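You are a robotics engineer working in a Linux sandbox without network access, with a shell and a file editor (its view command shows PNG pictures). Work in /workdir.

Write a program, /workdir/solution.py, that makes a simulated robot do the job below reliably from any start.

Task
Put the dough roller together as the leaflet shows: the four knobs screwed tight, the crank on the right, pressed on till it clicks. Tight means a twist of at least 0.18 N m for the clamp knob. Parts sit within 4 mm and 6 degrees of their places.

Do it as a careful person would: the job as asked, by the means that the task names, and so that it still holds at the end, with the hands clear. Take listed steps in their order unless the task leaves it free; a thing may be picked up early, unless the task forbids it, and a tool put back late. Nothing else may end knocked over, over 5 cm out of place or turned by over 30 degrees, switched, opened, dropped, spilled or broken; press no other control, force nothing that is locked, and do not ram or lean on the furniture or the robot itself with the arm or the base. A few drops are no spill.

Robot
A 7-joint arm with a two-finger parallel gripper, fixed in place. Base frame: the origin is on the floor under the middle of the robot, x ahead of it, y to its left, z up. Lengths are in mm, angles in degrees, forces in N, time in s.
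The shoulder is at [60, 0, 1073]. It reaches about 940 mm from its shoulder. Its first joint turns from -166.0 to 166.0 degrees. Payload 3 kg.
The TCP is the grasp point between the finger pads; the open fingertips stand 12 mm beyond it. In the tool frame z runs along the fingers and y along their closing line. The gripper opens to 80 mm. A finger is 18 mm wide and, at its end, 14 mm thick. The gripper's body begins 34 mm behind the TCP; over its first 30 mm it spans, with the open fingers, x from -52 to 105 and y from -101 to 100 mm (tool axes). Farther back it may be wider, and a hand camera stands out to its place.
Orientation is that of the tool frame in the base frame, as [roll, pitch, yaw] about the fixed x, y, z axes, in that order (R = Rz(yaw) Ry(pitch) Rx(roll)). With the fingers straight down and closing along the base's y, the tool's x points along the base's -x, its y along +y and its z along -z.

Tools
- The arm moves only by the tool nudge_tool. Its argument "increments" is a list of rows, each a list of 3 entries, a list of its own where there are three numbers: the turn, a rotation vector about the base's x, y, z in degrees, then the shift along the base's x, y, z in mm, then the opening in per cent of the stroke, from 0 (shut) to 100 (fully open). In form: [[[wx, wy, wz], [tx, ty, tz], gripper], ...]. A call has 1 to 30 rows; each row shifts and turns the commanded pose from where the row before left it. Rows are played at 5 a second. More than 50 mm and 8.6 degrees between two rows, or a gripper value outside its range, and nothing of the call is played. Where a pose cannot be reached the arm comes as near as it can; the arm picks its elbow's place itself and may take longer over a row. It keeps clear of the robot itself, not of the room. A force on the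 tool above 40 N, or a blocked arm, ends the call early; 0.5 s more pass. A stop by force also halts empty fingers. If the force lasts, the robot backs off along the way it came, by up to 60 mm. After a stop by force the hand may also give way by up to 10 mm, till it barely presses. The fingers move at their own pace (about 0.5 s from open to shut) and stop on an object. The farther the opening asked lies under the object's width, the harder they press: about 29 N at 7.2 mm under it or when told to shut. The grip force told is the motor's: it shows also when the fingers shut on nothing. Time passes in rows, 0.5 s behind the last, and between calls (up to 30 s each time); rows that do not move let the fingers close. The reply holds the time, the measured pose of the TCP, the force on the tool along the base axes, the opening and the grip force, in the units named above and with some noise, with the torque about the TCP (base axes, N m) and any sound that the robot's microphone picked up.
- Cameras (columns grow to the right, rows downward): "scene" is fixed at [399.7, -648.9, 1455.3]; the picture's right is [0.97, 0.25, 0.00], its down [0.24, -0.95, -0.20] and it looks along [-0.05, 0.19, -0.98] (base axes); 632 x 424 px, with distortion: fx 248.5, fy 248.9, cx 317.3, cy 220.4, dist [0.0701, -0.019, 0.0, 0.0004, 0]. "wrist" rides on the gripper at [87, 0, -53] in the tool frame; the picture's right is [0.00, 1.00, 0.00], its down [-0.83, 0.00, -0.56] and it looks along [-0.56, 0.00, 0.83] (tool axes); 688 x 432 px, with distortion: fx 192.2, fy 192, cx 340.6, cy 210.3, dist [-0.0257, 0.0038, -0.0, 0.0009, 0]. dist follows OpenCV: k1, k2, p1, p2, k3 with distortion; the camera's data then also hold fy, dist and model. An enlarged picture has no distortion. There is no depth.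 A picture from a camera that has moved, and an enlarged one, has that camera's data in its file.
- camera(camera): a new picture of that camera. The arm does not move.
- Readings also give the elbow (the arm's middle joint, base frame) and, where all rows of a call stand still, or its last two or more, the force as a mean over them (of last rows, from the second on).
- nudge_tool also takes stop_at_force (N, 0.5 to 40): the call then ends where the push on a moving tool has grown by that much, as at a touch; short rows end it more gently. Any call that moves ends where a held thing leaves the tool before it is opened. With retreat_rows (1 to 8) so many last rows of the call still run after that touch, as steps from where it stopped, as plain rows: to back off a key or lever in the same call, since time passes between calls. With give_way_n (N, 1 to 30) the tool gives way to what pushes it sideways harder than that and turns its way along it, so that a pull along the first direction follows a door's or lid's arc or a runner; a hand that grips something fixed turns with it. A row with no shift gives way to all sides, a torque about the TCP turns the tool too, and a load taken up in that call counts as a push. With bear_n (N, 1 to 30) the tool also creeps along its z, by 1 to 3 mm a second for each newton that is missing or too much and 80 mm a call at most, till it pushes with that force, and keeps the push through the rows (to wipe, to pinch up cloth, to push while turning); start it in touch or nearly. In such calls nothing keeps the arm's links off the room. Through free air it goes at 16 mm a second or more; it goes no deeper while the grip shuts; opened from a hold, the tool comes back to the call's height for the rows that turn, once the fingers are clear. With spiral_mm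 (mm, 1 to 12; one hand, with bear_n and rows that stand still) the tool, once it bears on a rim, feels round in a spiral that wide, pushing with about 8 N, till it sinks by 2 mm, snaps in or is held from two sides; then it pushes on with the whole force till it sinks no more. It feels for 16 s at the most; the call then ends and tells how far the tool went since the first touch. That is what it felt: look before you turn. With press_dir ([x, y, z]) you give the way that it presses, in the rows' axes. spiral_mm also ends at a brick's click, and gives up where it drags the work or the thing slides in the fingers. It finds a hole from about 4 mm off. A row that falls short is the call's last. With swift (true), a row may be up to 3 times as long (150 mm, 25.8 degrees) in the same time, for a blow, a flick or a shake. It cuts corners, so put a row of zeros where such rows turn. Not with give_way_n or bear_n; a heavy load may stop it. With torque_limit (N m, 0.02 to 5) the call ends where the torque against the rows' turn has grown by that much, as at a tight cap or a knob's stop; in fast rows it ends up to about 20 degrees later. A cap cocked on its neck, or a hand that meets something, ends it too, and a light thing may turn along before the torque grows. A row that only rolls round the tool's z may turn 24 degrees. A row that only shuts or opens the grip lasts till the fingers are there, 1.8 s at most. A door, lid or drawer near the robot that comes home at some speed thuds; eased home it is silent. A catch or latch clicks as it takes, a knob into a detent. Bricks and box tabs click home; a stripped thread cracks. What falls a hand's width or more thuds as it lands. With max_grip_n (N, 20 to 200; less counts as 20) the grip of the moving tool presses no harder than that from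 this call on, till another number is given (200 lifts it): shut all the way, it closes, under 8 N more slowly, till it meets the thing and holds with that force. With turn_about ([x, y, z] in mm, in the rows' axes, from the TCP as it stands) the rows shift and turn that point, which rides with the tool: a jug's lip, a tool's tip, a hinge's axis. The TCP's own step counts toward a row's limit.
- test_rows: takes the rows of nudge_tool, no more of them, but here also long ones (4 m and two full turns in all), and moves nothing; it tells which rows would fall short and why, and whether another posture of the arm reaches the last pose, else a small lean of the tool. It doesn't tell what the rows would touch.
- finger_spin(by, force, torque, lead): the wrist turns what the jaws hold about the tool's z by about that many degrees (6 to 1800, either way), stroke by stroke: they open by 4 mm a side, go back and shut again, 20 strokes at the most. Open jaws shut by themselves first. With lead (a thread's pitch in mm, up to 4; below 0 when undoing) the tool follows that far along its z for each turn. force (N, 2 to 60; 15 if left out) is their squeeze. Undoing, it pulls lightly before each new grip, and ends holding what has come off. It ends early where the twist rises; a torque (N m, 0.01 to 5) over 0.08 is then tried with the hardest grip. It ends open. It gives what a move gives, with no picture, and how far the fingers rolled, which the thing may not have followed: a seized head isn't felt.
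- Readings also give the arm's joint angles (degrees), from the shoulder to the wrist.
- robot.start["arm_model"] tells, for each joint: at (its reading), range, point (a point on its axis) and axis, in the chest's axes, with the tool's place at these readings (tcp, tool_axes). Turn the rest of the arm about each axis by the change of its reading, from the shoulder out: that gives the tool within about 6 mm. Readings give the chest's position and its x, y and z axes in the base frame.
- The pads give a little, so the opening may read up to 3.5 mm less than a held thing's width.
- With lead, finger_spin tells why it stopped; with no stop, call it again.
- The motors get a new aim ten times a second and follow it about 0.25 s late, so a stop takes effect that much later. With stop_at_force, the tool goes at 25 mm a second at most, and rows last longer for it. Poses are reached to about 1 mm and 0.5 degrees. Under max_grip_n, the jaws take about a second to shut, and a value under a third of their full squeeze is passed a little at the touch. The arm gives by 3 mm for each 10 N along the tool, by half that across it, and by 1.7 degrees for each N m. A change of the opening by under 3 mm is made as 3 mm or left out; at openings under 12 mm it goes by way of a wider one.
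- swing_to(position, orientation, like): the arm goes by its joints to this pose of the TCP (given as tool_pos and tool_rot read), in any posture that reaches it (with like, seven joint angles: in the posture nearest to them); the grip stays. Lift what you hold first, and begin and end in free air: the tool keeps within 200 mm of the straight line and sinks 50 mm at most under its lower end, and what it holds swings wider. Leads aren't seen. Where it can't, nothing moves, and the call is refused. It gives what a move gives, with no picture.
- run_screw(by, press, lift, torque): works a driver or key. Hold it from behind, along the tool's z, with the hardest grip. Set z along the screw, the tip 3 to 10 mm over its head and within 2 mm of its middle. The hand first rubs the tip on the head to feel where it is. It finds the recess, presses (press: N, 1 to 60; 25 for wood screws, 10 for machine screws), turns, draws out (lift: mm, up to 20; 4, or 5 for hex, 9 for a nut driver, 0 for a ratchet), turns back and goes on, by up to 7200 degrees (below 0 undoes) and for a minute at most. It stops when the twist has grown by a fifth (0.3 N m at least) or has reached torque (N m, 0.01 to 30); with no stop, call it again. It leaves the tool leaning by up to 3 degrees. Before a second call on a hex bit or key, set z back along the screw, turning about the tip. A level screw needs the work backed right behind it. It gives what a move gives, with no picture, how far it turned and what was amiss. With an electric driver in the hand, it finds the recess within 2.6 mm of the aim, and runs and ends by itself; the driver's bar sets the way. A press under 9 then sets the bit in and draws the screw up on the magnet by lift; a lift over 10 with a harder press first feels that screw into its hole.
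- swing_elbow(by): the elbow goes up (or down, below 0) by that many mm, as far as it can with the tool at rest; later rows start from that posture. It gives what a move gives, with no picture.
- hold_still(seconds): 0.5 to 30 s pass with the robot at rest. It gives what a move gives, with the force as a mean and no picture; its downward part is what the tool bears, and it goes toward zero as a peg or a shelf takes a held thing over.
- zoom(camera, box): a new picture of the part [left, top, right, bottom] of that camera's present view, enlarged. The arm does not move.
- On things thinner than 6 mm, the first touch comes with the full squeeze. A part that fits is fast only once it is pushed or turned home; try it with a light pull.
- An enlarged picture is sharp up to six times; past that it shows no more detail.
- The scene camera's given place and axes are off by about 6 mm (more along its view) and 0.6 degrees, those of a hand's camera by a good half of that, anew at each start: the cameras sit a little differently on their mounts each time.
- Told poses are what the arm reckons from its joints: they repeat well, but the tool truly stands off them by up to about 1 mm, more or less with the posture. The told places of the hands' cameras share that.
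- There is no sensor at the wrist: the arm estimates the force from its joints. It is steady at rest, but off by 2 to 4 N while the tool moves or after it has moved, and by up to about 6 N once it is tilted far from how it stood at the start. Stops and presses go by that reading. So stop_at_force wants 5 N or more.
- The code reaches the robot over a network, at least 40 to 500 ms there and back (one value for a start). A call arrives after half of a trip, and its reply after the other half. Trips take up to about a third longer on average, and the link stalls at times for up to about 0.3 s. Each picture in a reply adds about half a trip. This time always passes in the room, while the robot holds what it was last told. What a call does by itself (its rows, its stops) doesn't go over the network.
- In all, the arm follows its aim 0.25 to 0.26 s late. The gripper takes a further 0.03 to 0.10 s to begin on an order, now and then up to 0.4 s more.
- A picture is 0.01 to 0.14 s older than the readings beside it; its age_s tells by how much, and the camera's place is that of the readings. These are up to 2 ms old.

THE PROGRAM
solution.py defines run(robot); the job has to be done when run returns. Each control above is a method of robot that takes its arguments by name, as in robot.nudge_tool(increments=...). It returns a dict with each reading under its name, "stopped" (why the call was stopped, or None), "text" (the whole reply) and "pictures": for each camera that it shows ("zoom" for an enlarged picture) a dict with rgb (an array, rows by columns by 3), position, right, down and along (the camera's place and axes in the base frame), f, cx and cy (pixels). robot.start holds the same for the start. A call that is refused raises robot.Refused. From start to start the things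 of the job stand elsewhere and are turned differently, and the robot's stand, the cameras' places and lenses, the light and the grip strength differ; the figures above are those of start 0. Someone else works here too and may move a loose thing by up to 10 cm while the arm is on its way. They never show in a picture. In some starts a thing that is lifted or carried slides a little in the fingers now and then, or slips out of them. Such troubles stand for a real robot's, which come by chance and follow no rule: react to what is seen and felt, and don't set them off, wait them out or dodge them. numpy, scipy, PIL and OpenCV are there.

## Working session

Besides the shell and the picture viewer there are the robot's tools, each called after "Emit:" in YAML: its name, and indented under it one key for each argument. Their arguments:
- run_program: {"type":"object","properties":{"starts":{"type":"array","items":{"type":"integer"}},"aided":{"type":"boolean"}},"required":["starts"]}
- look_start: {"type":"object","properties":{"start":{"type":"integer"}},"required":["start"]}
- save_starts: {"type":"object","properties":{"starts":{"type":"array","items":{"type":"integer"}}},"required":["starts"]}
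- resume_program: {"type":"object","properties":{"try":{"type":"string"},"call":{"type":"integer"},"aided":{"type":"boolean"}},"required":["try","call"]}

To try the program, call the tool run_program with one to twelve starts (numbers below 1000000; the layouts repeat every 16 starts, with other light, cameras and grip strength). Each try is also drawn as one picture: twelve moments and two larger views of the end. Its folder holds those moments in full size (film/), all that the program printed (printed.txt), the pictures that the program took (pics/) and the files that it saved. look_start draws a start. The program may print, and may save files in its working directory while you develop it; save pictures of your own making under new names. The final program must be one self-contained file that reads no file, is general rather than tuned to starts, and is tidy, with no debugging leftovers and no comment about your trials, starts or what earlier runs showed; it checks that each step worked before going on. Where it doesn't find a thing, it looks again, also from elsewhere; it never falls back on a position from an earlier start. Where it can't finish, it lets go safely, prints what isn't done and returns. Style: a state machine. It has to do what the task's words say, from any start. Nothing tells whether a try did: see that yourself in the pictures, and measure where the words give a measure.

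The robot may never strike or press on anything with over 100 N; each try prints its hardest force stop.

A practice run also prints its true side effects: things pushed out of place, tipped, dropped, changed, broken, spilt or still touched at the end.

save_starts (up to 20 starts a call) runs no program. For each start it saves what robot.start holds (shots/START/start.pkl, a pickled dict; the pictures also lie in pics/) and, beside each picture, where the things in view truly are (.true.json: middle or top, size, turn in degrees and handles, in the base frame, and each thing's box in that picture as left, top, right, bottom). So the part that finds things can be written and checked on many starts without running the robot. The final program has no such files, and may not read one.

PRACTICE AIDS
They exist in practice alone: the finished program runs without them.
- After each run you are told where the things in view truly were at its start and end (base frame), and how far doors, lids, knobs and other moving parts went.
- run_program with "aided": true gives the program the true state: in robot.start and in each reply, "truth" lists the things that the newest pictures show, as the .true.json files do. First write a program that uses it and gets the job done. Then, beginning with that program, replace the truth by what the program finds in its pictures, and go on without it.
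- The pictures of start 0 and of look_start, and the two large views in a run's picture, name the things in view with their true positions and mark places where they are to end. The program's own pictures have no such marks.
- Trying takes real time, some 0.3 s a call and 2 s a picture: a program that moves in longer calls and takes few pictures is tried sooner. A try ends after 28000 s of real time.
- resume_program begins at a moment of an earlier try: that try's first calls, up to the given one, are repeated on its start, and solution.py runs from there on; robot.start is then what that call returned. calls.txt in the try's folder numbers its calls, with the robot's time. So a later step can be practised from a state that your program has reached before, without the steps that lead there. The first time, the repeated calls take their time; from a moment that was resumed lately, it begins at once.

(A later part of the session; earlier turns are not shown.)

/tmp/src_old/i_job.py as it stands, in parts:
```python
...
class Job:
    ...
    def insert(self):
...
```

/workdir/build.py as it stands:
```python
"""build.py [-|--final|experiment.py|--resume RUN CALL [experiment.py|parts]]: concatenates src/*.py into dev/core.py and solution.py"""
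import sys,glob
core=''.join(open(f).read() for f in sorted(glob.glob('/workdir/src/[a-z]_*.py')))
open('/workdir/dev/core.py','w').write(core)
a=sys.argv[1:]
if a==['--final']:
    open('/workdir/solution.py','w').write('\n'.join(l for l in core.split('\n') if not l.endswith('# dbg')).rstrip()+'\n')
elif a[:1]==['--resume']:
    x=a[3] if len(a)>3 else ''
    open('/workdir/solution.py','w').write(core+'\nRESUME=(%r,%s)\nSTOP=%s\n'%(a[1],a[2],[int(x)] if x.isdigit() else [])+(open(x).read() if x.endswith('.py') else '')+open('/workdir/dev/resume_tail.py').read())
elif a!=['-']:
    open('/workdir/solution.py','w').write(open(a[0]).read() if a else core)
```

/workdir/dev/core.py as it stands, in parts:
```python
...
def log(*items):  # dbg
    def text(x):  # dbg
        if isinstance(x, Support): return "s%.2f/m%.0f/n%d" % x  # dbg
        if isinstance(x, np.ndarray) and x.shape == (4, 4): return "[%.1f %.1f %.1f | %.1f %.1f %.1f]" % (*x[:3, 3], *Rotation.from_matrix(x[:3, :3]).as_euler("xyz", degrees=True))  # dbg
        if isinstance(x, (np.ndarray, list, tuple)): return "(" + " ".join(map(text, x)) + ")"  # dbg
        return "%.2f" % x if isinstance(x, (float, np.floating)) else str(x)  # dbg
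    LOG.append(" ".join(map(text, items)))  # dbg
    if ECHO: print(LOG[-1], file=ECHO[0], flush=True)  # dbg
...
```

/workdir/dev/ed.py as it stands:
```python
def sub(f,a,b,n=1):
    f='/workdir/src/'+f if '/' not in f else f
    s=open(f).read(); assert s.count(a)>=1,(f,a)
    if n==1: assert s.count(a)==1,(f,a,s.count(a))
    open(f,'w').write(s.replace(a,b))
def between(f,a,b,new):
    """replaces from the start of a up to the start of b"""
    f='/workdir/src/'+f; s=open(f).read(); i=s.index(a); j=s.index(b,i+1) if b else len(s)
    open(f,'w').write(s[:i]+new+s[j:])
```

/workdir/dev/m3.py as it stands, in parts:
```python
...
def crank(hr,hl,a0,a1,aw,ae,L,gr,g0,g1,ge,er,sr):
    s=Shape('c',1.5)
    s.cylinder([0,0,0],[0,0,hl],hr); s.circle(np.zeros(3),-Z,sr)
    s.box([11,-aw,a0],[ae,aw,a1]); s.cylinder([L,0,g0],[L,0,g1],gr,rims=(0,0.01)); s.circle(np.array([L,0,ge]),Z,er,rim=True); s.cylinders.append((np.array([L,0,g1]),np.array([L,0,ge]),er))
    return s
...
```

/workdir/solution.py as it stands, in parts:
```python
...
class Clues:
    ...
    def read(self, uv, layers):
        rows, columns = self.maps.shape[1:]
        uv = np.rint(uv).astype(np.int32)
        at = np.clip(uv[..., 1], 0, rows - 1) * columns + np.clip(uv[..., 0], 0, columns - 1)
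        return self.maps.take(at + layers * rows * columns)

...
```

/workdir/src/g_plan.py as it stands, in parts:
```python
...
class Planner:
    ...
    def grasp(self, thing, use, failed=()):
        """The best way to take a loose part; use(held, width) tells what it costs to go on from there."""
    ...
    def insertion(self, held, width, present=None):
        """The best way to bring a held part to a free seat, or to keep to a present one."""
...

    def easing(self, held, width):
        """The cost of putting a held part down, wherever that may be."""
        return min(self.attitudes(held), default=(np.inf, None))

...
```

```bash
cd /workdir; sed -n '1681,$p' solution.py
```

```text
CLICK_FORCE = 30.0
TIGHT = 0.26                # N m asked of a knob, with a reserve over the 0.18 that it needs
THREAD_PITCH = 1.25
MAX_SETBACKS = 14           # for one part
STATIONS = (-340, -170, 0, 170, 340)


class Job:
    """A state machine. Each state does one step, checks it and returns the next state, or raises a Setback."""

    def __init__(self, robot):
        self.arm = Arm(robot)
        self.scene = self.pilot = self.plan = None
        self.surveyed = False
        self.shape = None           # the kind of part that is to be fitted next
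        self.part = None            # the one that was chosen
        self.grasp = self.insertion = None
        self.views = []             # of the chosen part
        self.failed = []            # tool poses at which taking it didn't work
        self.unchecked = False      # whether the last part on the frame has yet to be found in its place
        self.tight = False          # whether it has been tightened, if it is a knob
        self.setbacks = self.regrips = 0

    def run(self):
        state = self.find_frame
        while state:
            try:
                state = state()
            except Exception as trouble:
                state = None if state == self.give_up else self.retry(self.recover, trouble)
        print(self.report())

    def retry(self, state, reason):
        print(f"Setback: {reason}")
        self.setbacks += 1
        return state if self.setbacks < MAX_SETBACKS else self.give_up

    def report(self):
        if not self.scene:
            return "Not done: the frame wasn't found."
        fitted = Counter(thing.shape for thing in self.scene.fitted[:-1 if self.unchecked else None])
        left = [f"{len(joint.seats) - fitted[shape]} x {shape.name}"
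                for shape, joint in JOINTS.items() if fitted[shape] < len(joint.seats)]
        return f"Not done: {', '.join(left)} still to be fitted." if left else "The dough roller is assembled."

    # ---- finding things

    def find_frame(self):
        """Looks down at where the scene camera suggests the frame, else along an arc around the robot."""
        arm = self.arm
        levels = arm.shoulder[2] + np.arange(-420, -170, 40)
        spots = [s.thing.pose[:3, 3] for s in sight_frame(View(arm.whole_picture("scene")), levels)[:2]]
        spots += [arm.shoulder + 540 * turn(Z, arm.azimuth(arm.tool[:3, 3]) + angle) @ X
                  for angle in (0, 40, 80, -40, -80)]
        height = max(arm.tool[2, 3], arm.shoulder[2])
        for spot in spots:
            T = pose((*spot[:2], height), pointing_down(arm.azimuth(spot), 15))
            q = arm.posture(T)[0]
            if q is not None and arm.swing(T, q):
                view = arm.look()
                for frame, support in sight_frame(view, levels)[:1]:
                    if support.share > 0.4:
                        self.scene = Scene(frame.pose, table_colour([view], frame.pose))
                        self.pilot = Pilot(arm, self.scene)
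                        self.plan = self.pilot.plan
                        return self.survey
        self.setbacks += 4
        return self.retry(self.find_frame, "the frame isn't to be seen")

    def survey(self):
        """Finds the leaflet, measures the frame and the camera's mount, and then finds the parts."""
        arm, scene, pilot = self.arm, self.scene, self.pilot
        for aside in (0, 170, -170):
            pilot.station(aside, -25)
            scene.find_large(LEAFLET, [arm.look()])
            if LEAFLET in scene.around:
                break
        far, near = pilot.overview(STATIONS), pilot.circle_frame()
        frame, correction = rough_calibration(near, scene.frame, scene.table)
        frame, correction = calibrate(near + far, frame, arm.correction @ correction)
        support = edge_support(FRAME, frame, near)
        if support.share < 0.5 or support.views < 2:
            self.setbacks += 3
            return self.retry(self.find_frame, "the frame can't be measured")
        scene.frame, scene.table, arm.correction = frame, table_colour(near, frame), correction
        scene.review(far)
        scene.find_large(BOARD, far)
        self.surveyed, self.setbacks = True, 0
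        return self.next_step

    def next_step(self):
        self.shape = next((shape for shape in JOINTS if self.scene.free_seats(shape)), None)
        if not self.shape:
            return self.finish
        return self.choose if self.candidates() and not self.pilot.lost else self.search

    def candidates(self):
        return [thing for thing in self.scene.loose if thing.shape is self.shape]

    def search(self):
        """Looks where the part was last known to be, then over the whole table, then around the larger things."""
        scene, pilot = self.scene, self.pilot
        looks = [lambda: pilot.overview(STATIONS), pilot.circle_frame,
                 *(functools.partial(pilot.look_round, scene.around[shape], 300, 60)
                   for shape in (BOARD, CRADLE) if shape in scene.around),
                 lambda: pilot.overview((-560, -450, -255, -85, 85, 255, 450, 560))]
        if pilot.lost:
            below = Thing(pilot.lost.shape, shifted(pilot.lost.pose, (scene.level - lowest(pilot.lost)) * Z))
            looks.insert(0, lambda: pilot.look_round(below, 300, 130))
        pilot.lost = None
        for count, look in enumerate(looks):
            views = look()
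            scene.review(views)
            if self.candidates() and (count or scene.missing(self.shape) <= 0):
                return self.choose
        self.setbacks += 3
        raise Setback(f"no {self.shape.name} is to be seen")

    def choose(self):
        """Takes a close look at the freest part of the kind needed, and plans how to take it."""
        scene, plan = self.scene, self.plan

        def promise(thing):
            tried = sum(np.linalg.norm(T[:3, 3] - middle(thing)) < 45 for T in self.failed)
            return gap(thing, scene.standing(thing), 30.0) - 40 * tried

        rough = max(self.candidates(), key=promise)
        self.views = self.pilot.look_round(rough, 210, 55)
        scene.review(self.views)
        self.part = min(self.candidates(), key=lambda t: np.linalg.norm(middle(t) - middle(rough)), default=None)
        if not self.part or np.linalg.norm(middle(self.part) - middle(rough)) > 25:
            self.pilot.lost = rough if scene.missing(self.shape) > 0 else None
            raise Setback(f"the {self.shape.name} isn't where it was seen")
        cost, self.grasp = plan.grasp(self.part, plan.insertion, self.failed)
        if not self.grasp and self.regrips < 4:
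            cost, self.grasp = plan.grasp(self.part, plan.easing, self.failed)
        if not self.grasp:
            self.failed.append(self.part.pose)
            raise Setback(f"there is no way to take the {self.shape.name}")
        return self.pick

    # ---- taking a part

    def pick(self):
        arm, scene, pilot = self.arm, self.scene, self.pilot
        (shape, seen), (grip, opening) = self.part, self.grasp
        arm.grip(opening)
        pilot.travel(drawn_back(seen @ grip.tool, APPROACH), seen @ grip.tool)
        view, others = pilot.look(self.part, 15), scene.standing(self.part)
        now, support = appraise(shape, [seen], [view], stiffness_of((2, 2, 1, 2, 2, 3)), others, least=0.15)
        if support.share < 0.3 or np.linalg.norm(middle(now) - middle(self.part)) > 3:
            self.failed.append(seen @ grip.tool)
            self.lose_sight(f"the {shape.name} has moved")
        T = fit(shape, seen, [view, *self.views], stiffness_of((1, 1, 1, 1, 1, 1)), others, (1.2, 0.8)) @ grip.tool
        pilot.ensure(arm.line(drawn_back(T, 30), step=10.0, rest=0, stop_at_force=15))
        arm.glide(T, TOUCH)
        off = apply(inv(T), arm.tool[:3, 3])
        if np.linalg.norm(off) > 3:
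            self.failed.append(T)
            self.lose_sight(f"the fingers met something at the {shape.name}")
        arm.grip(0)
        if not -4 < arm.width - grip.width < 2.5:
            arm.grip(opening)
            self.failed.append(T)
            self.lose_sight(f"the fingers didn't close on the {shape.name}")
        scene.forget(self.part)
        pilot.held, pilot.width = Thing(shape, shifted(inv(grip.tool), -off * (1, 0, 1))), grip.width
        return self.lift

    def lose_sight(self, reason):
        """Calls it a setback that the chosen part isn't as it was seen."""
        self.pilot.lost = self.part
        raise Setback(reason)

    def lift(self):
        arm, pilot = self.arm, self.pilot
        start = arm.aim
        self.failed.append(start)
        if not arm.line(shifted(start, 20 * Z), step=5.0, rest=0, stop_at_force=20):
            pilot.check_load()
            arm.relax()
            self.scene.loose.append(pilot.let_go())
            raise Setback(f"the {self.shape.name} doesn't come free")
        pilot.ensure(arm.line(shifted(start, 75 * Z), step=15.0))
        return self.carry

    def carry(self):
        """Sees how the part sits in the fingers, brings it above its place and sees that the frame is there."""
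        arm, scene, pilot, plan = self.arm, self.scene, self.pilot, self.plan
        view = pilot.look(pilot.riders(arm.tool)[1], 15)
        pilot.measure_load(view)
        cost, self.insertion = plan.insertion(pilot.held, pilot.width)
        if not self.insertion:
            return self.put_down
        T = plan.tool_for(self.insertion.seat, pilot.held, JOINTS[self.shape].mouth + STANDOFF)
        above = scene.level + STUD_TOP + 40 - min(map(lowest, pilot.riders(T)))
        pilot.travel(shifted(T, above * Z), T, self.insertion.end)
        pilot.watch_frame([pilot.look(scene.machine()[0], 10)])
        return self.align

    def put_down(self):
        """Puts the part down in a free place, so that it can be taken in another way."""
        arm, pilot = self.arm, self.pilot
        self.regrips += 1
        for _ in range(2):
            T = self.plan.resting(pilot.held, pilot.width, self.part.pose)[1]
            if T is None:
                raise Setback(f"there is no place to put the {self.shape.name} down")
            pilot.travel(shifted(T, 35 * Z), T)
            before = pilot.held
            pilot.measure_load(pilot.look(pilot.riders(arm.tool)[1], 15))
            if apart(pilot.held.pose, before.pose)[1] < 4:
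                break
        arm.line(shifted(arm.aim, -40 * Z), step=2.0, stop_at_force=6)
        pilot.check_load()
        self.scene.loose.append(pilot.let_go())
        pilot.back_off()
        return self.next_step

    # ---- fitting it

    def align(self):
        """Lines the part up with its place, looking at it until it stays still in the fingers."""
        arm, pilot, plan = self.arm, self.pilot, self.plan
        out = JOINTS[self.shape].mouth + STANDOFF
        for _ in range(5):
            pilot.travel(self.tool_at(out), self.insertion.end)
            view = pilot.look(pilot.riders(arm.tool)[1], 25)
            pilot.measure_load(view)
            self.insertion = plan.insertion(pilot.held, pilot.width, self.insertion.seat)[1]
            if not self.insertion:
                raise Setback(f"the {self.shape.name} has turned in the fingers")
            mm, degrees = apart(self.tool_at(out), arm.tool)
            if mm < 2.5 and degrees < 3:
                pilot.ensure(arm.line(self.tool_at(out), rest=0))
                return {DRIVE: self.lay_in, PLAIN: self.lay_in, KNOB: self.start_thread}.get(self.shape, self.slide_on)
        raise Setback(f"the {self.shape.name} doesn't stay still in the fingers")

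    def tool_at(self, out):
        return self.plan.tool_for(self.insertion.seat, self.pilot.held, out)

    def way_out(self):
        return self.scene.frame[:3, :3] @ JOINTS[self.shape].way

    def how_far_out(self):
        return (self.arm.tool - self.tool_at(0))[:3, 3] @ self.way_out()

    def lay_in(self):
        """Lays a roller into its bearings."""
        arm, pilot, joint = self.arm, self.pilot, JOINTS[self.shape]
        if arm.glide(self.tool_at(joint.mouth - 8), TOUCH, step=2.0):
            arm.line(shifted(arm.aim, (-1.5 - self.how_far_out()) * Z), step=5.0, stop_at_force=TOUCH + 3)
        pilot.check_load()
        if self.how_far_out() > 3.5:
            return self.withdraw(f"the {self.shape.name} didn't sink into its bearings")
        return self.release

    def slide_on(self):
        """Slides a block down its studs as far as the fingers have room, or the crank over the shaft's end."""
        arm, joint = self.arm, JOINTS[self.shape]
        arm.glide(self.tool_at(joint.mouth - 4), TOUCH, step=2.0)
        if self.shape is CRANK:
            arm.feed(-self.way_out(), self.tool_at(joint.mouth - 9), step=2.0)
        else:
            arm.feed(-Z, self.tool_at(self.insertion.depth - 1.5))
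        self.pilot.check_load()
        if self.how_far_out() > joint.mouth - 4.5:
            return self.withdraw(f"the {self.shape.name} didn't slide on")
        return self.click_on if self.shape is CRANK else self.release

    def withdraw(self, reason):
        """Takes the part back out of its place and calls that a setback; if it holds fast, lets it be."""
        self.arm.relax()
        far = JOINTS[self.shape].mouth + STANDOFF - self.how_far_out()
        if self.arm.line(shifted(self.arm.aim, far * self.way_out()), step=2.0, stop_at_force=14):
            raise Setback(reason)
        self.pilot.check_load()
        return self.release

    def start_thread(self):
        """Presses the knob lightly onto its stud, turns it, and tries with a light pull whether it has caught."""
        arm, pilot, joint = self.arm, self.pilot, JOINTS[KNOB]
        arm.glide(self.tool_at(joint.mouth - 3), 25, step=1.0)
        arm.relax((1, 1, 0))
        pilot.ensure(arm.arc(middle(pilot.riders(arm.tool)[1]), Z, -joint.twist))
        pressed = arm.tool
        pilot.ensure(arm.line(shifted(arm.aim, (pressed - arm.aim)[:3, 3] + 3 * Z), step=1.0, rest=2))
        if arm.tool[2, 3] - pressed[2, 3] > 1.3:
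            return self.withdraw("the knob didn't catch the thread")
        return self.release

    def click_on(self):
        arm, way = self.arm, self.way_out()
        for _ in range(12):
            free = arm.line(shifted(arm.aim, -2 * way), step=1.0, stop_at_force=CLICK_FORCE)
            if arm.heard("snap", "click"):
                return self.release
            self.pilot.check_load()
            if not free or np.dot(arm.reply["contact_force"], way) > CLICK_FORCE:
                break
        return self.withdraw("the crank didn't click")

    def release(self):
        self.arm.relax()
        self.leave_on_frame(self.pilot.let_go())
        if self.shape is KNOB:
            return self.tighten
        self.pilot.back_off()
        return self.check

    def leave_on_frame(self, part):
        self.scene.fitted.append(Thing(part.shape, inv(self.scene.frame) @ part.pose))
        self.unchecked, self.tight = True, False

    def tighten(self):
        """Takes the knob squarely from above and screws it down until the twist is reached twice."""
        arm, scene, pilot = self.arm, self.scene, self.pilot
        low = apply(scene.frame, self.insertion.seat[:3, 3] + 6 * Z)
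        point = low + max(0, scene.fitted[-1].pose[2, 3] - self.insertion.seat[2, 3]) * Z
        T = min((pose(point, pointing_down(heading(-arm.tool[:3, 0]) + yaw)) for yaw in range(0, 360, 30)),
                key=lambda T: self.plan.effort(T) + apart(T, arm.tool)[1] / 20)
        if np.any(np.greater(apart(T, arm.tool), (5, 6))):
            pilot.get_clear()
            arm.grip(38)
            pilot.travel(drawn_back(T, 40))
        if not arm.glide(T, TOUCH):
            raise Setback("the fingers met something at the knob")
        reached = 0
        for _ in range(5):
            arm.spin(by=1800 if not reached else 90, force=20, torque=TIGHT - 0.03 * reached, lead=THREAD_PITCH)
            reached = reached + 1 if "twist" in (arm.reply["stopped"] or "") else 0
            if reached == 2:
                break
            pilot.ensure(arm.line(pose((*low[:2], max(low[2], arm.tool[2, 3])), arm.tool[:3, :3])))
        self.tight = reached == 2
        pilot.ensure(arm.line(drawn_back(arm.tool, 45), step=15.0, rest=0))
        return self.check

    def examine(self, seat, views):
        """Finds the last part at or near its seat: the sighting, its offset in the frame's axes and its slant."""
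        scene, shape = self.scene, self.shape
        if shape is CRANK:
            starts = [pose(seat[:3, 3], R) for R in rolls(X, seat[:3, :3], 6)]
        elif shape in ROLLERS:
            starts = [seat] + [shifted(seat, (0, y, 6)) for y in (-14, -7, 7, 14)]
        else:
            starts = [shifted(seat, out * Z) for out in np.arange(0, JOINTS[shape].mouth + 3, 3.5)]
        stiffness = stiffness_of((2, 2, 3, 5 if shape is CRANK else 3, 2, 2), scene.frame[:3, :3])
        others = scene.machine()[:-1] + scene.loose
        sighting = appraise(shape, [scene.frame @ T for T in starts], views, stiffness, others, least=0.2)
        T, axis = inv(scene.frame) @ sighting.thing.pose, X if shape in ROLLERS else Z
        return sighting, T[:3, 3] - seat[:3, 3], angle_between(T[:3, :3] @ axis, seat[:3, :3] @ axis)

    def check(self):
        """Looks whether the part sits in its place."""
        scene, pilot, seat = self.scene, self.pilot, self.insertion.seat
        views = pilot.look_round(scene.machine()[-1], 210, 50)
        pilot.watch_frame(views)
        (part, support), off, slant = self.examine(seat, views)
        expected = scene.machine()[-1]
        scene.fitted.pop()
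        self.unchecked = False
        if support.share < 0.35:
            pilot.lost, self.insertion = expected, None
            raise Setback(f"the {self.shape.name} isn't in its place")
        home = np.all(np.abs(off) < (3.5, 2.5, 4.5 if self.shape in (TALL, TOP) else 3)) and slant < 5
        if home and (self.tight or self.shape is not KNOB):
            return self.done(inv(scene.frame) @ part.pose if self.shape is CRANK else seat)
        if self.shape in (TALL, TOP, KNOB) and np.linalg.norm(off[:2]) < 4 and self.regrips < 3:
            self.leave_on_frame(part)
            self.regrips += 1
            return self.retry(self.tighten if self.shape is KNOB else self.press, f"the {self.shape.name} isn't home")
        scene.loose.append(part)
        self.insertion = None
        raise Setback(f"the {self.shape.name} sits badly")

    def done(self, seat):
        self.scene.fitted.append(Thing(self.shape, seat))
        self.insertion, self.unchecked, self.setbacks, self.regrips = None, False, 0, 0
        self.failed, self.pilot.visited = [], []
        return self.next_step

    def press(self):
        """Works a block that sticks on the studs home with the shut fingertips."""
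        arm, scene, pilot = self.arm, self.scene, self.pilot
        seat = self.insertion.seat[:3, 3]
        tip = apply(scene.frame, seat + (4 * np.sign(seat[0]), 0, self.shape.bounds[1, 2] + 12))
        T = min((pose(tip, pointing_down(heading(scene.frame[:3, 1]) + yaw)) for yaw in (0, 180)),
                key=self.plan.effort)
        above = scene.fitted[-1].pose[2, 3] - seat[2] + 15
        arm.grip(0)
        pilot.travel(shifted(T, above * Z))
        arm.feed(-Z, shifted(T, -1.5 * Z))
        pilot.ensure(arm.line(shifted(arm.aim, 45 * Z), step=10.0, rest=0))
        return self.check

    # ---- the end, good or bad

    def recover(self):
        """Gets clear after a setback and takes the work up again."""
        arm, pilot = self.arm, self.pilot
        if not self.surveyed:
            return self.find_frame
        arm.relax()
        if pilot.held and pilot.holding():
            pilot.ensure(arm.line(shifted(arm.tool, 15 * Z), step=5.0, stop_at_force=20))
            return self.put_down if self.setbacks % 5 == 0 else self.carry
        pilot.check_load()
        if pilot.lost and self.insertion and self.left_at_seat(pilot.lost):
            self.leave_on_frame(pilot.lost)
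            pilot.lost = None
        pilot.get_clear()
        return self.check if self.unchecked else self.next_step

    def left_at_seat(self, part):
        """Whether a part left the fingers so near its seat that it may have landed there."""
        off = (inv(self.scene.frame) @ part.pose - self.insertion.seat)[:3, 3]
        return part.shape is not CRANK and np.linalg.norm(off[:2]) < 8 and not self.unchecked

    def finish(self):
        self.pilot.station(0, 10)
        return None

    def give_up(self):
        """Puts down what it holds, in a free place or else right where it is, and takes the hand away."""
        arm, pilot = self.arm, self.pilot
        if pilot:
            arm.relax()
            if pilot.held and pilot.holding():
                    self.put_down()
            if pilot.held and pilot.holding():
                arm.line(shifted(arm.aim, (self.scene.level - arm.aim[2, 3]) * Z), step=15.0, stop_at_force=6)
                pilot.let_go()
            pilot.held = None
            pilot.get_clear()
            pilot.station(0, 10)
        return None


def run(robot):
    Job(robot).run()
```

```bash
cd /workdir; grep -n "dbg" src/[a-i]_*.py | cut -c1-220; cat > dev/lint.py <<'EOF'
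import ast,sys,re,collections
src=open('/workdir/solution.py').read(); tree=ast.parse(src)
print('long lines',[(i+1,len(l)) for i,l in enumerate(src.split('\n')) if len(l)>120])
loads=collections.Counter()
for n in ast.walk(tree):
    if isinstance(n,ast.Name) and isinstance(n.ctx,ast.Load): loads[n.id]+=1
    if isinstance(n,ast.Attribute) and isinstance(n.ctx,ast.Load): loads[n.attr]+=1
for n in ast.walk(tree):
    if isinstance(n,(ast.FunctionDef,ast.ClassDef)) and not loads[n.name] and not n.name.startswith('__'): print('unused def',n.name,n.lineno)
    if isinstance(n,ast.Attribute) and isinstance(n.ctx,ast.Store) and not loads[n.attr]: print('unused attr',n.attr,n.lineno)
    if isinstance(n,ast.FunctionDef):
        ld={m.id for m in ast.walk(n) if isinstance(m,ast.Name) and isinstance(m.ctx,ast.Load)}
        for m in ast.walk(n):
            if isinstance(m,ast.Name) and isinstance(m.ctx,ast.Store) and m.id not in ld and m.id!='_': print('unused local',m.id,m.lineno,n.name)
        for a in n.args.args:
            if a.arg not in ld and a.arg!='self': print('unused arg',a.arg,n.name)
for n in tree.body:
    if isinstance(n,ast.Assign):
        for m in ast.walk(n):
            if isinstance(m,ast.Name) and isinstance(m.ctx,ast.Store) and not loads[m.id]: print('unused global',m.id,m.lineno)
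    if isinstance(n,(ast.Import,ast.ImportFrom)):
        for a in n.names:
            if not loads[a.asname or a.name]: print('unused import',a.name)
import builtins
defined=set(dir(builtins))
for n in ast.walk(tree):
    if isinstance(n,ast.Name) and isinstance(n.ctx,ast.Store): defined.add(n.id)
    if isinstance(n,(ast.FunctionDef,ast.ClassDef)): defined.add(n.name)
    if isinstance(n,ast.arg): defined.add(n.arg)
    if isinstance(n,ast.alias): defined.add(n.asname or n.name)
    if isinstance(n,ast.ExceptHandler) and n.name: defined.add(n.name)
print('undefined',{n.id for n in ast.walk(tree) if isinstance(n,ast.Name) and n.id not in defined})
print('open/dbg', re.findall(r'open\(|dbg|truth|pickle',src))
EOF
python3 dev/lint.py
```

```text
src/e_arm.py:131:            log("  strayed", error, apart(self.aim, self.tool)[1])  # dbg
src/e_arm.py:141:            log("    feel", (self.aim - centre)[:3, 3], (self.tool - centre)[:3, 3], self.reply["contact_force"])  # dbg
src/e_arm.py:151:            log("  fed", (T - self.tool)[:3, 3] @ way, self.reply["contact_force"], self.reply["stopped"])  # dbg
src/e_arm.py:162:            log("swing refused")  # dbg
src/f_scene.py:99:        log("  frame", support, difference(frame.pose, self.frame)[[0, 1, 5]] * (1, 1, 57.3), truly(frame), [s.support.share for s in found[:3]])  # dbg
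src/f_scene.py:128:            log("  large", shape.name, thing.pose, support, truly(thing))  # dbg
src/f_scene.py:162:                log("  seen", thing.shape.name, thing.pose, support, colour, truly(thing))  # dbg
src/h_pilot.py:76:            log("  route up", start[2, 3] - arm.tool[2, 3], "down", end[2, 3] - T[2, 3], "to", T)  # dbg
src/h_pilot.py:138:            for view in views: shot("moved", view, scene.machine())  # dbg
src/h_pilot.py:144:            for view in views: shot("refind", view, scene.machine())  # dbg
src/h_pilot.py:158:        log("  in hand", same.support, other.support, "moved", difference(inv(tool) @ thing.pose, self.held.pose) * np.repeat((1, 57.3), 3), "w", self.arm.width, truly(thing))  # dbg
src/h_pilot.py:161:            shot("hand", view, [thing])  # dbg
src/i_job.py:33:            log("STATE", state.__name__, self.arm.reply["t"], cpu())  # dbg
src/i_job.py:34:            keep(self, state)  # dbg
src/i_job.py:38:                trace(trouble)  # dbg
src/i_job.py:44:        log("SETBACK", reason)  # dbg
src/i_job.py:72:                    log("frame", frame.pose, support, truly(frame))  # dbg
src/i_job.py:93:        log("calibrated", frame, correction, support, truly(Thing(FRAME, frame)))  # dbg
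src/i_job.py:100:        for k, view in enumerate(far): shot("far", view, scene.everything())  # dbg
src/i_job.py:127:            for view in views: shot("search", view, scene.everything())  # dbg
src/i_job.py:144:        for view in self.views: shot("near", view, scene.everything())  # dbg
src/i_job.py:155:        log("  grasp", cost, self.grasp.grip.tool, self.grasp.grip.width, self.grasp.opening)  # dbg
src/i_job.py:167:        log("  last look", support, apart(now.pose, seen), truly(self.part), arm.joints)  # dbg
src/i_job.py:168:        shot("last", view, [self.part])  # dbg
src/i_job.py:180:        log("  gripped", off, arm.width, "of", grip.width)  # dbg
src/i_job.py:211:        shot("held", view, view.cover[1:])  # dbg
src/i_job.py:215:        log("  insertion", cost, *self.insertion)  # dbg
src/i_job.py:251:            shot("align", view, [*self.scene.machine(), view.cover[1]])  # dbg
src/i_job.py:276:        log("  down", self.how_far_out(), arm.reply["contact_force"], arm.reply["stopped"])  # dbg
src/i_job.py:285:        log("  entered", self.how_far_out() - joint.mouth, arm.reply["contact_force"], arm.reply["stopped"])  # dbg
src/i_job.py:308:        log("  pressed", self.how_far_out() - joint.mouth, (arm.tool - arm.aim)[:3, 3], arm.reply["contact_force"], arm.reply["stopped"])  # dbg
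src/i_job.py:312:        log("  turned", self.how_far_out() - joint.mouth, (arm.tool - arm.aim)[:3, 3], arm.reply["contact_force"])  # dbg
src/i_job.py:314:        log("  pulled", (arm.tool - pressed)[2, 3], arm.reply["contact_force"])  # dbg
src/i_job.py:323:            log("  push", self.how_far_out(), np.dot(arm.reply["contact_force"], way), arm.reply["stopped"], arm.heard("snap", "click"))  # dbg
src/i_job.py:356:        if QUICK and len(scene.free_seats(KNOB)) < 3: pilot.back_off(); scene.fitted.pop(); return self.done(self.insertion.seat)  # dbg
src/i_job.py:360:            log("  spun", arm.reply.get("fingers rolled"), arm.tool[:3, 3] - low, arm.reply["stopped"])  # dbg
src/i_job.py:382:        log("  examined", shape.name, sighting.support, T[:3, 3] - seat[:3, 3], angle_between(T[:3, :3] @ axis, seat[:3, :3] @ axis), truly(sighting.thing))  # dbg
src/i_job.py:383:        for view in views: shot("check", view, [*others, sighting.thing])  # dbg
long lines []
unused arg width easing
unused local cost 1814 choose
unused local cost 1816 choose
unused local cost 1872 carry
undefined set()
open/dbg []
```

```bash
cd /workdir; python3 - <<'EOF'
import sys; sys.path.insert(0,'dev')
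from ed import sub
f='src/i_job.py'
sub(f,'cost, self.grasp = plan.grasp(self.part, plan.insertion, self.failed)','self.grasp = plan.grasp(self.part, plan.insertion, self.failed)[1]')
sub(f,'cost, self.grasp = plan.grasp(self.part, plan.easing, self.failed)','self.grasp = plan.grasp(self.part, plan.easing, self.failed)[1]')
sub(f,'log("  grasp", cost, ','log("  grasp", ')
sub(f,'cost, self.insertion = plan.insertion(pilot.held, pilot.width)\n','self.insertion = plan.insertion(pilot.held, pilot.width)[1]\n')
sub(f,'log("  insertion", cost, ','log("  insertion", ')
sub('src/g_plan.py','def easing(self, held, width):','def easing(self, held, _width):')
s=open('src/a_geometry.py').read()
doc='''"""Puts a dough roller together in the leaflet's order: drive roller, tall blocks, plain roller, top blocks,
knobs, crank.

Everything is found by fitting models of the parts to pictures from the hand's camera. The class Job at the end is the
state machine; for each part it runs

    choose -> pick -> lift -> carry -> align -> lay_in | slide_on [-> click_on] | start_thread
           -> release [-> tighten] -> check

A step that doesn't work leads to recover, and from there to search, put_down, press or another attempt.
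"""

'''
if not s.startswith('"""'): open('src/a_geometry.py','w').write(doc+s)
EOF
python3 build.py --final; python3 dev/lint.py; head -20 solution.py; python3 -c "import solution"; cp solution.py dev/final_v2.py
```

```text
long lines []
unused arg _width easing
undefined set()
open/dbg []
"""Puts a dough roller together in the leaflet's order: drive roller, tall blocks, plain roller, top blocks,
knobs, crank.

Everything is found by fitting models of the parts to pictures from the hand's camera. The class Job at the end is the
state machine; for each part it runs

    choose -> pick -> lift -> carry -> align -> lay_in | slide_on [-> click_on] | start_thread
           -> release [-> tighten] -> check

A step that doesn't work leads to recover, and from there to search, put_down, press or another attempt.
"""

import contextlib
import functools
import itertools
from collections import Counter, namedtuple

import cv2
import numpy as np
from scipy.spatial.transform import Rotation
```

Emit:
run_program:
  starts: [40,41,42,43,44,45,46,47]
  aided: false

```text
start 40: the program ran to its end; ended at 1321 s after 526 calls; force stops 0; side effects: none; picture: runs/041_start40/film.png
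truly, at the start (base frame, mm): roller frame middle [127.0, 584.0, 812.0], turned 164.0 degrees; drive roller middle [-100.0, 590.0, 768.0], turned -12.0 degrees; plain roller middle [-180.0, 599.0, 768.0], turned -12.0 degrees; tall bearing block middle [485.0, 716.0, 769.0], turned -155.0 degrees; top bearing block middle [377.0, 496.0, 758.0], turned -166.0 degrees; tall bearing block middle [372.0, 676.0, 769.0], turned -65.0 degrees; top bearing block middle [412.0, 581.0, 758.0], turned 63.0 degrees; clamp knob middle [481.0, 505.0, 758.0], turned -2.0 degrees; clamp knob middle [535.0, 504.0, 758.0], turned -2.0 degrees; clamp knob middle [490.0, 607.0, 758.0], turned 81.0 degrees; clamp knob middle [537.0, 562.0, 758.0], turned -2.0 degrees; crank middle [550.0, 675.0, 755.0], turned -100.0 degrees; parts board middle [458.0, 601.0, 751.0], turned -2.0 degrees
truly, at the end (base frame, mm): roller frame middle [126.0, 582.0, 812.0], turned 165.0 degrees; drive roller middle [119.0, 583.0, 815.0], turned -105.0 degrees; plain roller middle [125.0, 581.0, 857.0], turned -105.0 degrees; tall bearing block middle [212.0, 558.0, 836.0], turned -15.0 degrees; top bearing block middle [41.0, 605.0, 867.0], turned -15.0 degrees; tall bearing block middle [41.0, 605.0, 836.0], turned 164.0 degrees; top bearing block middle [211.0, 558.0, 867.0], turned 165.0 degrees; clamp knob middle [204.0, 532.0, 887.0], turned -42.0 degrees; clamp knob middle [218.0, 584.0, 887.0], turned -28.0 degrees; clamp knob middle [49.0, 631.0, 887.0], turned -12.0 degrees; clamp knob middle [34.0, 579.0, 887.0], turned -70.0 degrees; crank middle [-7.0, 615.0, 788.0], turned -105.0 degrees; leaflet middle [222.0, 993.0, 873.0], turned -1.0 degrees; roller cradle middle [-140.0, 600.0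, 747.0], turned -12.0 degrees
truly, parts that move: kitchen light switch slides from 0 (shut) to 4 (open) mm: -0 at the start, -0 to -0 on the way, -0 at the end
The dough roller is assembled.

start 41: the program ran to its end; ended at 1420 s after 531 calls; force stops 1, the hardest at 40 N; side effects: none; picture: runs/041_start41/film.png
truly, at the start (base frame, mm): roller frame middle [348.0, -435.0, 812.0], turned 19.0 degrees; drive roller middle [591.0, -337.0, 768.0], turned -130.0 degrees; plain roller middle [635.0, -270.0, 768.0], turned -130.0 degrees; tall bearing block middle [271.0, -667.0, 769.0], turned -133.0 degrees; top bearing block middle [183.0, -586.0, 758.0], turned -133.0 degrees; tall bearing block middle [195.0, -711.0, 769.0], turned -138.0 degrees; top bearing block middle [291.0, -762.0, 756.0], turned 92.0 degrees; clamp knob middle [124.0, -611.0, 758.0], turned -138.0 degrees; clamp knob middle [48.0, -679.0, 758.0], turned -133.0 degrees; clamp knob middle [128.0, -679.0, 758.0], turned -133.0 degrees; clamp knob middle [99.0, -718.0, 758.0], turned -171.0 degrees; crank middle [163.0, -779.0, 784.0], turned -43.0 degrees
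truly, at the end (base frame, mm): roller frame middle [347.0, -434.0, 812.0], turned 18.0 degrees; drive roller middle [355.0, -431.0, 815.0], turned 108.0 degrees; plain roller middle [347.0, -435.0, 857.0], turned -72.0 degrees; tall bearing block middle [264.0, -462.0, 836.0], turned -161.0 degrees; top bearing block middle [264.0, -462.0, 867.0], turned -162.0 degrees; tall bearing block middle [431.0, -406.0, 836.0], turned -162.0 degrees; top bearing block middle [431.0, -407.0, 867.0], turned 18.0 degrees; clamp knob middle [422.0, -381.0, 887.0], turned -46.0 degrees; clamp knob middle [255.0, -436.0, 887.0], turned 122.0 degrees; clamp knob middle [439.0, -432.0, 887.0], turned -178.0 degrees; clamp knob middle [272.0, -488.0, 887.0], turned -38.0 degrees; crank middle [477.0, -387.0, 788.0], turned 108.0 degrees; leaflet middle [638.0, -752.0, 873.0], turned -129.0 degrees; parts board middle [172.0, -685.0, 751.0], turned -133.0 degrees; roller cradle middle [617.0, -307.0, 747.0], turned -130.0 degrees
The dough roller is assembled.

start 42: the program ran to its end; ended at 1569 s after 531 calls; force stops 0; side effects: none; picture: runs/041_start42/film.png
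truly, at the start (base frame, mm): roller frame middle [347.0, 467.0, 812.0], turned -50.0 degrees; drive roller middle [177.0, 647.0, 768.0], turned -54.0 degrees; plain roller middle [123.0, 706.0, 768.0], turned -54.0 degrees; tall bearing block middle [567.0, 317.0, 769.0], turned -22.0 degrees; top bearing block middle [445.0, 262.0, 758.0], turned -45.0 degrees; tall bearing block middle [609.0, 390.0, 761.0], turned 56.0 degrees; top bearing block middle [464.0, 228.0, 758.0], turned 142.0 degrees; clamp knob middle [481.0, 170.0, 758.0], turned -49.0 degrees; clamp knob middle [534.0, 124.0, 758.0], turned -45.0 degrees; clamp knob middle [588.0, 245.0, 758.0], turned 126.0 degrees; clamp knob middle [661.0, 181.0, 750.0], turned -45.0 degrees; crank middle [638.0, 235.0, 784.0], turned 45.0 degrees; roller cradle middle [154.0, 680.0, 747.0], turned -54.0 degrees
truly, at the end (base frame, mm): roller frame middle [346.0, 466.0, 812.0], turned -51.0 degrees; drive roller middle [352.0, 459.0, 815.0], turned 39.0 degrees; plain roller middle [346.0, 466.0, 857.0], turned 39.0 degrees; tall bearing block middle [291.0, 533.0, 836.0], turned -51.0 degrees; top bearing block middle [291.0, 534.0, 867.0], turned -51.0 degrees; tall bearing block middle [402.0, 398.0, 836.0], turned 129.0 degrees; top bearing block middle [403.0, 398.0, 867.0], turned -51.0 degrees; clamp knob middle [312.0, 551.0, 887.0], turned -18.0 degrees; clamp knob middle [381.0, 380.0, 887.0], turned -155.0 degrees; clamp knob middle [270.0, 517.0, 887.0], turned 139.0 degrees; clamp knob middle [423.0, 415.0, 887.0], turned 6.0 degrees; crank middle [434.0, 359.0, 788.0], turned 40.0 degrees; leaflet middle [600.0, 746.0, 873.0], turned -35.0 degrees; roller cradle middle [154.0, 680.0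, 747.0], turned -54.0 degrees
truly, parts that move: kitchen light switch slides from 0 (shut) to 4 (open) mm: -0 at the start, -0 to -0 on the way, -0 at the end
The dough roller is assembled.

start 43: the program ran to its end; ended at 1357 s after 546 calls; force stops 0; side effects: none; picture: runs/041_start43/film.png
truly, at the start (base frame, mm): roller frame middle [242.0, 550.0, 812.0], turned 19.0 degrees; drive roller middle [101.0, 817.0, 768.0], turned -29.0 degrees; plain roller middle [27.0, 847.0, 768.0], turned -29.0 degrees; tall bearing block middle [477.0, 515.0, 769.0], turned -9.0 degrees; top bearing block middle [375.0, 403.0, 758.0], turned -45.0 degrees; tall bearing block middle [499.0, 449.0, 769.0], turned -45.0 degrees; top bearing block middle [448.0, 383.0, 758.0], turned 83.0 degrees; clamp knob middle [425.0, 303.0, 758.0], turned -45.0 degrees; clamp knob middle [483.0, 288.0, 758.0], turned 127.0 degrees; clamp knob middle [524.0, 404.0, 758.0], turned -19.0 degrees; clamp knob middle [594.0, 328.0, 750.0], turned -145.0 degrees; crank middle [613.0, 411.0, 759.0], turned 130.0 degrees
truly, at the end (base frame, mm): roller frame middle [242.0, 550.0, 812.0], turned 20.0 degrees; drive roller middle [249.0, 553.0, 815.0], turned 109.0 degrees; plain roller middle [242.0, 551.0, 857.0], turned 109.0 degrees; tall bearing block middle [159.0, 521.0, 836.0], turned 19.0 degrees; top bearing block middle [159.0, 521.0, 867.0], turned 20.0 degrees; tall bearing block middle [325.0, 579.0, 836.0], turned -161.0 degrees; top bearing block middle [325.0, 579.0, 867.0], turned -160.0 degrees; clamp knob middle [316.0, 605.0, 887.0], turned -28.0 degrees; clamp knob middle [168.0, 495.0, 887.0], turned -62.0 degrees; clamp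 knob middle [334.0, 554.0, 887.0], turned 37.0 degrees; clamp knob middle [150.0, 546.0, 887.0], turned -6.0 degrees; crank middle [371.0, 599.0, 788.0], turned 110.0 degrees; leaflet middle [573.0, 827.0, 873.0], turned -51.0 degrees; roller cradle middle [67.0, 837.0, 747.0], turned -29.0 degrees
Setback: the top block isn't home
Setback: the knob didn't catch the thread
The dough roller is assembled.

start 44: the program ran to its end; ended at 1327 s after 521 calls; force stops 0; side effects: none; picture: runs/041_start44/film.png
truly, at the start (base frame, mm): roller frame middle [383.0, 530.0, 812.0], turned -34.0 degrees; drive roller middle [231.0, 684.0, 768.0], turned -41.0 degrees; plain roller middle [165.0, 730.0, 768.0], turned -41.0 degrees; tall bearing block middle [684.0, 457.0, 761.0], turned 41.0 degrees; top bearing block middle [493.0, 282.0, 758.0], turned -38.0 degrees; tall bearing block middle [675.0, 364.0, 769.0], turned -100.0 degrees; top bearing block middle [602.0, 430.0, 758.0], turned -66.0 degrees; clamp knob middle [583.0, 263.0, 758.0], turned -35.0 degrees; clamp knob middle [651.0, 175.0, 750.0], turned -7.0 degrees; clamp knob middle [576.0, 326.0, 758.0], turned 83.0 degrees; clamp knob middle [651.0, 252.0, 758.0], turned 43.0 degrees; crank middle [746.0, 281.0, 756.0], turned -117.0 degrees; parts board middle [615.0, 318.0, 751.0], turned -45.0 degrees
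truly, at the end (base frame, mm): roller frame middle [382.0, 529.0, 812.0], turned -34.0 degrees; drive roller middle [389.0, 525.0, 815.0], turned 56.0 degrees; plain roller middle [382.0, 530.0, 857.0], turned 56.0 degrees; tall bearing block middle [310.0, 579.0, 836.0], turned -34.0 degrees; top bearing block middle [455.0, 480.0, 867.0], turned -34.0 degrees; tall bearing block middle [455.0, 480.0, 836.0], turned -34.0 degrees; top bearing block middle [310.0, 579.0, 867.0], turned -34.0 degrees; clamp knob middle [470.0, 502.0, 887.0], turned -7.0 degrees; clamp knob middle [440.0, 458.0, 887.0], turned -5.0 degrees; clamp knob middle [325.0, 601.0, 887.0], turned -15.0 degrees; clamp knob middle [294.0, 557.0, 887.0], turned 71.0 degrees; crank middle [498.0, 454.0, 788.0], turned 56.0 degrees; leaflet middle [574.0, 888.0, 873.0], turned -44.0 degrees; roller cradle middle [201.0, 711.0, 747.0], turned -41.0 degrees
truly, parts that move: kitchen light switch slides from 0 (shut) to 4 (open) mm: -0 at the start, -0 to -0 on the way, -0 at the end
The dough roller is assembled.

start 45: the program ran to its end; ended at 1521 s after 568 calls; force stops 0; side effects: none; picture: runs/041_start45/film.png
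truly, at the start (base frame, mm): roller frame middle [22.0, 550.0, 812.0], turned 19.0 degrees; drive roller middle [-218.0, 567.0, 768.0], turned 10.0 degrees; plain roller middle [-295.0, 544.0, 768.0], turned 10.0 degrees; tall bearing block middle [333.0, 589.0, 769.0], turned -116.0 degrees; top bearing block middle [280.0, 500.0, 758.0], turned 0.0 degrees; tall bearing block middle [368.0, 677.0, 769.0], turned 140.0 degrees; top bearing block middle [331.0, 448.0, 758.0], turned 7.0 degrees; clamp knob middle [412.0, 461.0, 758.0], turned 70.0 degrees; clamp knob middle [474.0, 454.0, 751.0], turned 132.0 degrees; clamp knob middle [335.0, 518.0, 758.0], turned -79.0 degrees; clamp knob middle [455.0, 530.0, 758.0], turned 110.0 degrees; crank middle [461.0, 603.0, 755.0], turned -76.0 degrees; parts board middle [360.0, 560.0, 751.0], turned 0.0 degrees
truly, at the end (base frame, mm): roller frame middle [23.0, 549.0, 812.0], turned 19.0 degrees; drive roller middle [30.0, 552.0, 815.0], turned 109.0 degrees; plain roller middle [22.0, 550.0, 857.0], turned 109.0 degrees; tall bearing block middle [-61.0, 522.0, 836.0], turned 18.0 degrees; top bearing block middle [106.0, 578.0, 867.0], turned 19.0 degrees; tall bearing block middle [106.0, 578.0, 836.0], turned 19.0 degrees; top bearing block middle [-61.0, 521.0, 867.0], turned 18.0 degrees; clamp knob middle [115.0, 552.0, 887.0], turned 115.0 degrees; clamp knob middle [-69.0, 547.0, 887.0], turned -144.0 degrees; clamp knob middle [-52.0, 496.0, 887.0], turned 171.0 degrees; clamp knob middle [97.0, 603.0, 887.0], turned 35.0 degrees; crank middle [152.0, 597.0, 788.0], turned 109.0 degrees; leaflet middle [107.0, 929.0, 873.0], turned -3.0 degrees; roller cradle middle [-258.0, 561.0, 747.0], turned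 10.0 degrees
Setback: the top block isn't home
Setback: the knob isn't home
The dough roller is assembled.

start 46: the program ran to its end; ended at 1328 s after 547 calls; force stops 0; side effects: none; picture: runs/041_start46/film.png
truly, at the start (base frame, mm): roller frame middle [292.0, 405.0, 812.0], turned -44.0 degrees; drive roller middle [161.0, 588.0, 768.0], turned -64.0 degrees; plain roller middle [118.0, 656.0, 768.0], turned -64.0 degrees; tall bearing block middle [530.0, 276.0, 769.0], turned -45.0 degrees; top bearing block middle [637.0, 303.0, 750.0], turned 71.0 degrees; tall bearing block middle [569.0, 237.0, 769.0], turned -45.0 degrees; top bearing block middle [435.0, 199.0, 758.0], turned 126.0 degrees; clamp knob middle [496.0, 91.0, 758.0], turned -45.0 degrees; clamp knob middle [534.0, 53.0, 758.0], turned -45.0 degrees; clamp knob middle [537.0, 132.0, 758.0], turned -45.0 degrees; clamp knob middle [608.0, 69.0, 750.0], turned 65.0 degrees; crank middle [614.0, 150.0, 759.0], turned -76.0 degrees; roller cradle middle [144.0, 625.0, 747.0], turned -64.0 degrees
truly, at the end (base frame, mm): roller frame middle [292.0, 404.0, 812.0], turned -44.0 degrees; drive roller middle [298.0, 399.0, 815.0], turned 46.0 degrees; plain roller middle [292.0, 405.0, 857.0], turned 46.0 degrees; tall bearing block middle [229.0, 466.0, 836.0], turned -44.0 degrees; top bearing block middle [229.0, 466.0, 867.0], turned 136.0 degrees; tall bearing block middle [356.0, 343.0, 836.0], turned -44.0 degrees; top bearing block middle [355.0, 344.0, 867.0], turned 136.0 degrees; clamp knob middle [374.0, 362.0, 887.0], turned -94.0 degrees; clamp knob middle [210.0, 447.0, 887.0], turned 26.0 degrees; clamp knob middle [248.0, 485.0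, 887.0], turned -41.0 degrees; clamp knob middle [336.0, 324.0, 887.0], turned 71.0 degrees; crank middle [393.0, 311.0, 788.0], turned 46.0 degrees; leaflet middle [631.0, 630.0, 873.0], turned -44.0 degrees; roller cradle middle [145.0, 624.0, 747.0], turned -64.0 degrees
Setback: the knob has moved
The dough roller is assembled.

start 47: the program ran to its end; ended at 1369 s after 512 calls; force stops 0; side effects: none; picture: runs/041_start47/film.png
truly, at the start (base frame, mm): roller frame middle [362.0, 421.0, 812.0], turned -28.0 degrees; drive roller middle [202.0, 636.0, 768.0], turned -44.0 degrees; plain roller middle [138.0, 684.0, 768.0], turned -44.0 degrees; tall bearing block middle [592.0, 335.0, 769.0], turned -70.0 degrees; top bearing block middle [498.0, 265.0, 758.0], turned -124.0 degrees; tall bearing block middle [704.0, 307.0, 748.0], turned -126.0 degrees; top bearing block middle [520.0, 187.0, 758.0], turned -45.0 degrees; clamp knob middle [531.0, 127.0, 758.0], turned -45.0 degrees; clamp knob middle [569.0, 88.0, 758.0], turned -45.0 degrees; clamp knob middle [572.0, 168.0, 758.0], turned -45.0 degrees; clamp knob middle [626.0, 145.0, 758.0], turned 12.0 degrees; crank middle [747.0, 205.0, 752.0], turned 88.0 degrees; parts board middle [580.0, 212.0, 751.0], turned -45.0 degrees
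truly, at the end (base frame, mm): roller frame middle [361.0, 420.0, 812.0], turned -28.0 degrees; drive roller middle [368.0, 417.0, 815.0], turned 62.0 degrees; plain roller middle [362.0, 419.0, 857.0], turned -118.0 degrees; tall bearing block middle [283.0, 461.0, 836.0], turned 152.0 degrees; top bearing block middle [439.0, 378.0, 867.0], turned -28.0 degrees; tall bearing block middle [439.0, 379.0, 836.0], turned 152.0 degrees; top bearing block middle [283.0, 461.0, 867.0], turned -28.0 degrees; clamp knob middle [426.0, 355.0, 887.0], turned 59.0 degrees; clamp knob middle [451.0, 403.0, 887.0], turned 70.0 degrees; clamp knob middle [296.0, 485.0, 887.0], turned -42.0 degrees; clamp knob middle [271.0, 438.0, 887.0], turned 96.0 degrees; crank middle [483.0, 357.0, 788.0], turned 62.0 degrees; leaflet middle [621.0, 721.0, 873.0], turned -34.0 degrees; roller cradle middle [173.0, 664.0, 747.0], turned -44.0 degrees
truly, parts that move: kitchen light switch slides from 0 (shut) to 4 (open) mm: -0 at the start, -0 to -0 on the way, -0 at the end
The dough roller is assembled.
```

```bash
cd /workdir; cmp solution.py dev/final_v2.py && echo same; ls runs | tail -10; ls runs/041_start45 | head -20; cat runs/041_start45/printed.txt; grep -c . runs/041_start45/calls.txt; grep -n finger_spin runs/041_start45/calls.txt
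```

```text
same
039_start39
040_start37
041_start40
041_start41
041_start42
041_start43
041_start44
041_start45
041_start46
041_start47
calls.txt
film
film.png
pics
printed.txt
solution.py
Setback: the top block isn't home
Setback: the knob isn't home
The dough roller is assembled.
564
342:342 637.4 s finger_spin
344:344 704.3 s finger_spin
346:346 722.4 s finger_spin
348:348 748.3 s finger_spin
350:350 758.8 s finger_spin
365:365 789.9 s finger_spin
367:367 802.5 s finger_spin
410:410 940.8 s finger_spin
412:412 998.6 s finger_spin
414:414 1011.5 s finger_spin
458:458 1140.4 s finger_spin
460:460 1208.8 s finger_spin
462:462 1221.9 s finger_spin
507:507 1352.7 s finger_spin
509:509 1419.2 s finger_spin
511:511 1431.8 s finger_spin
```

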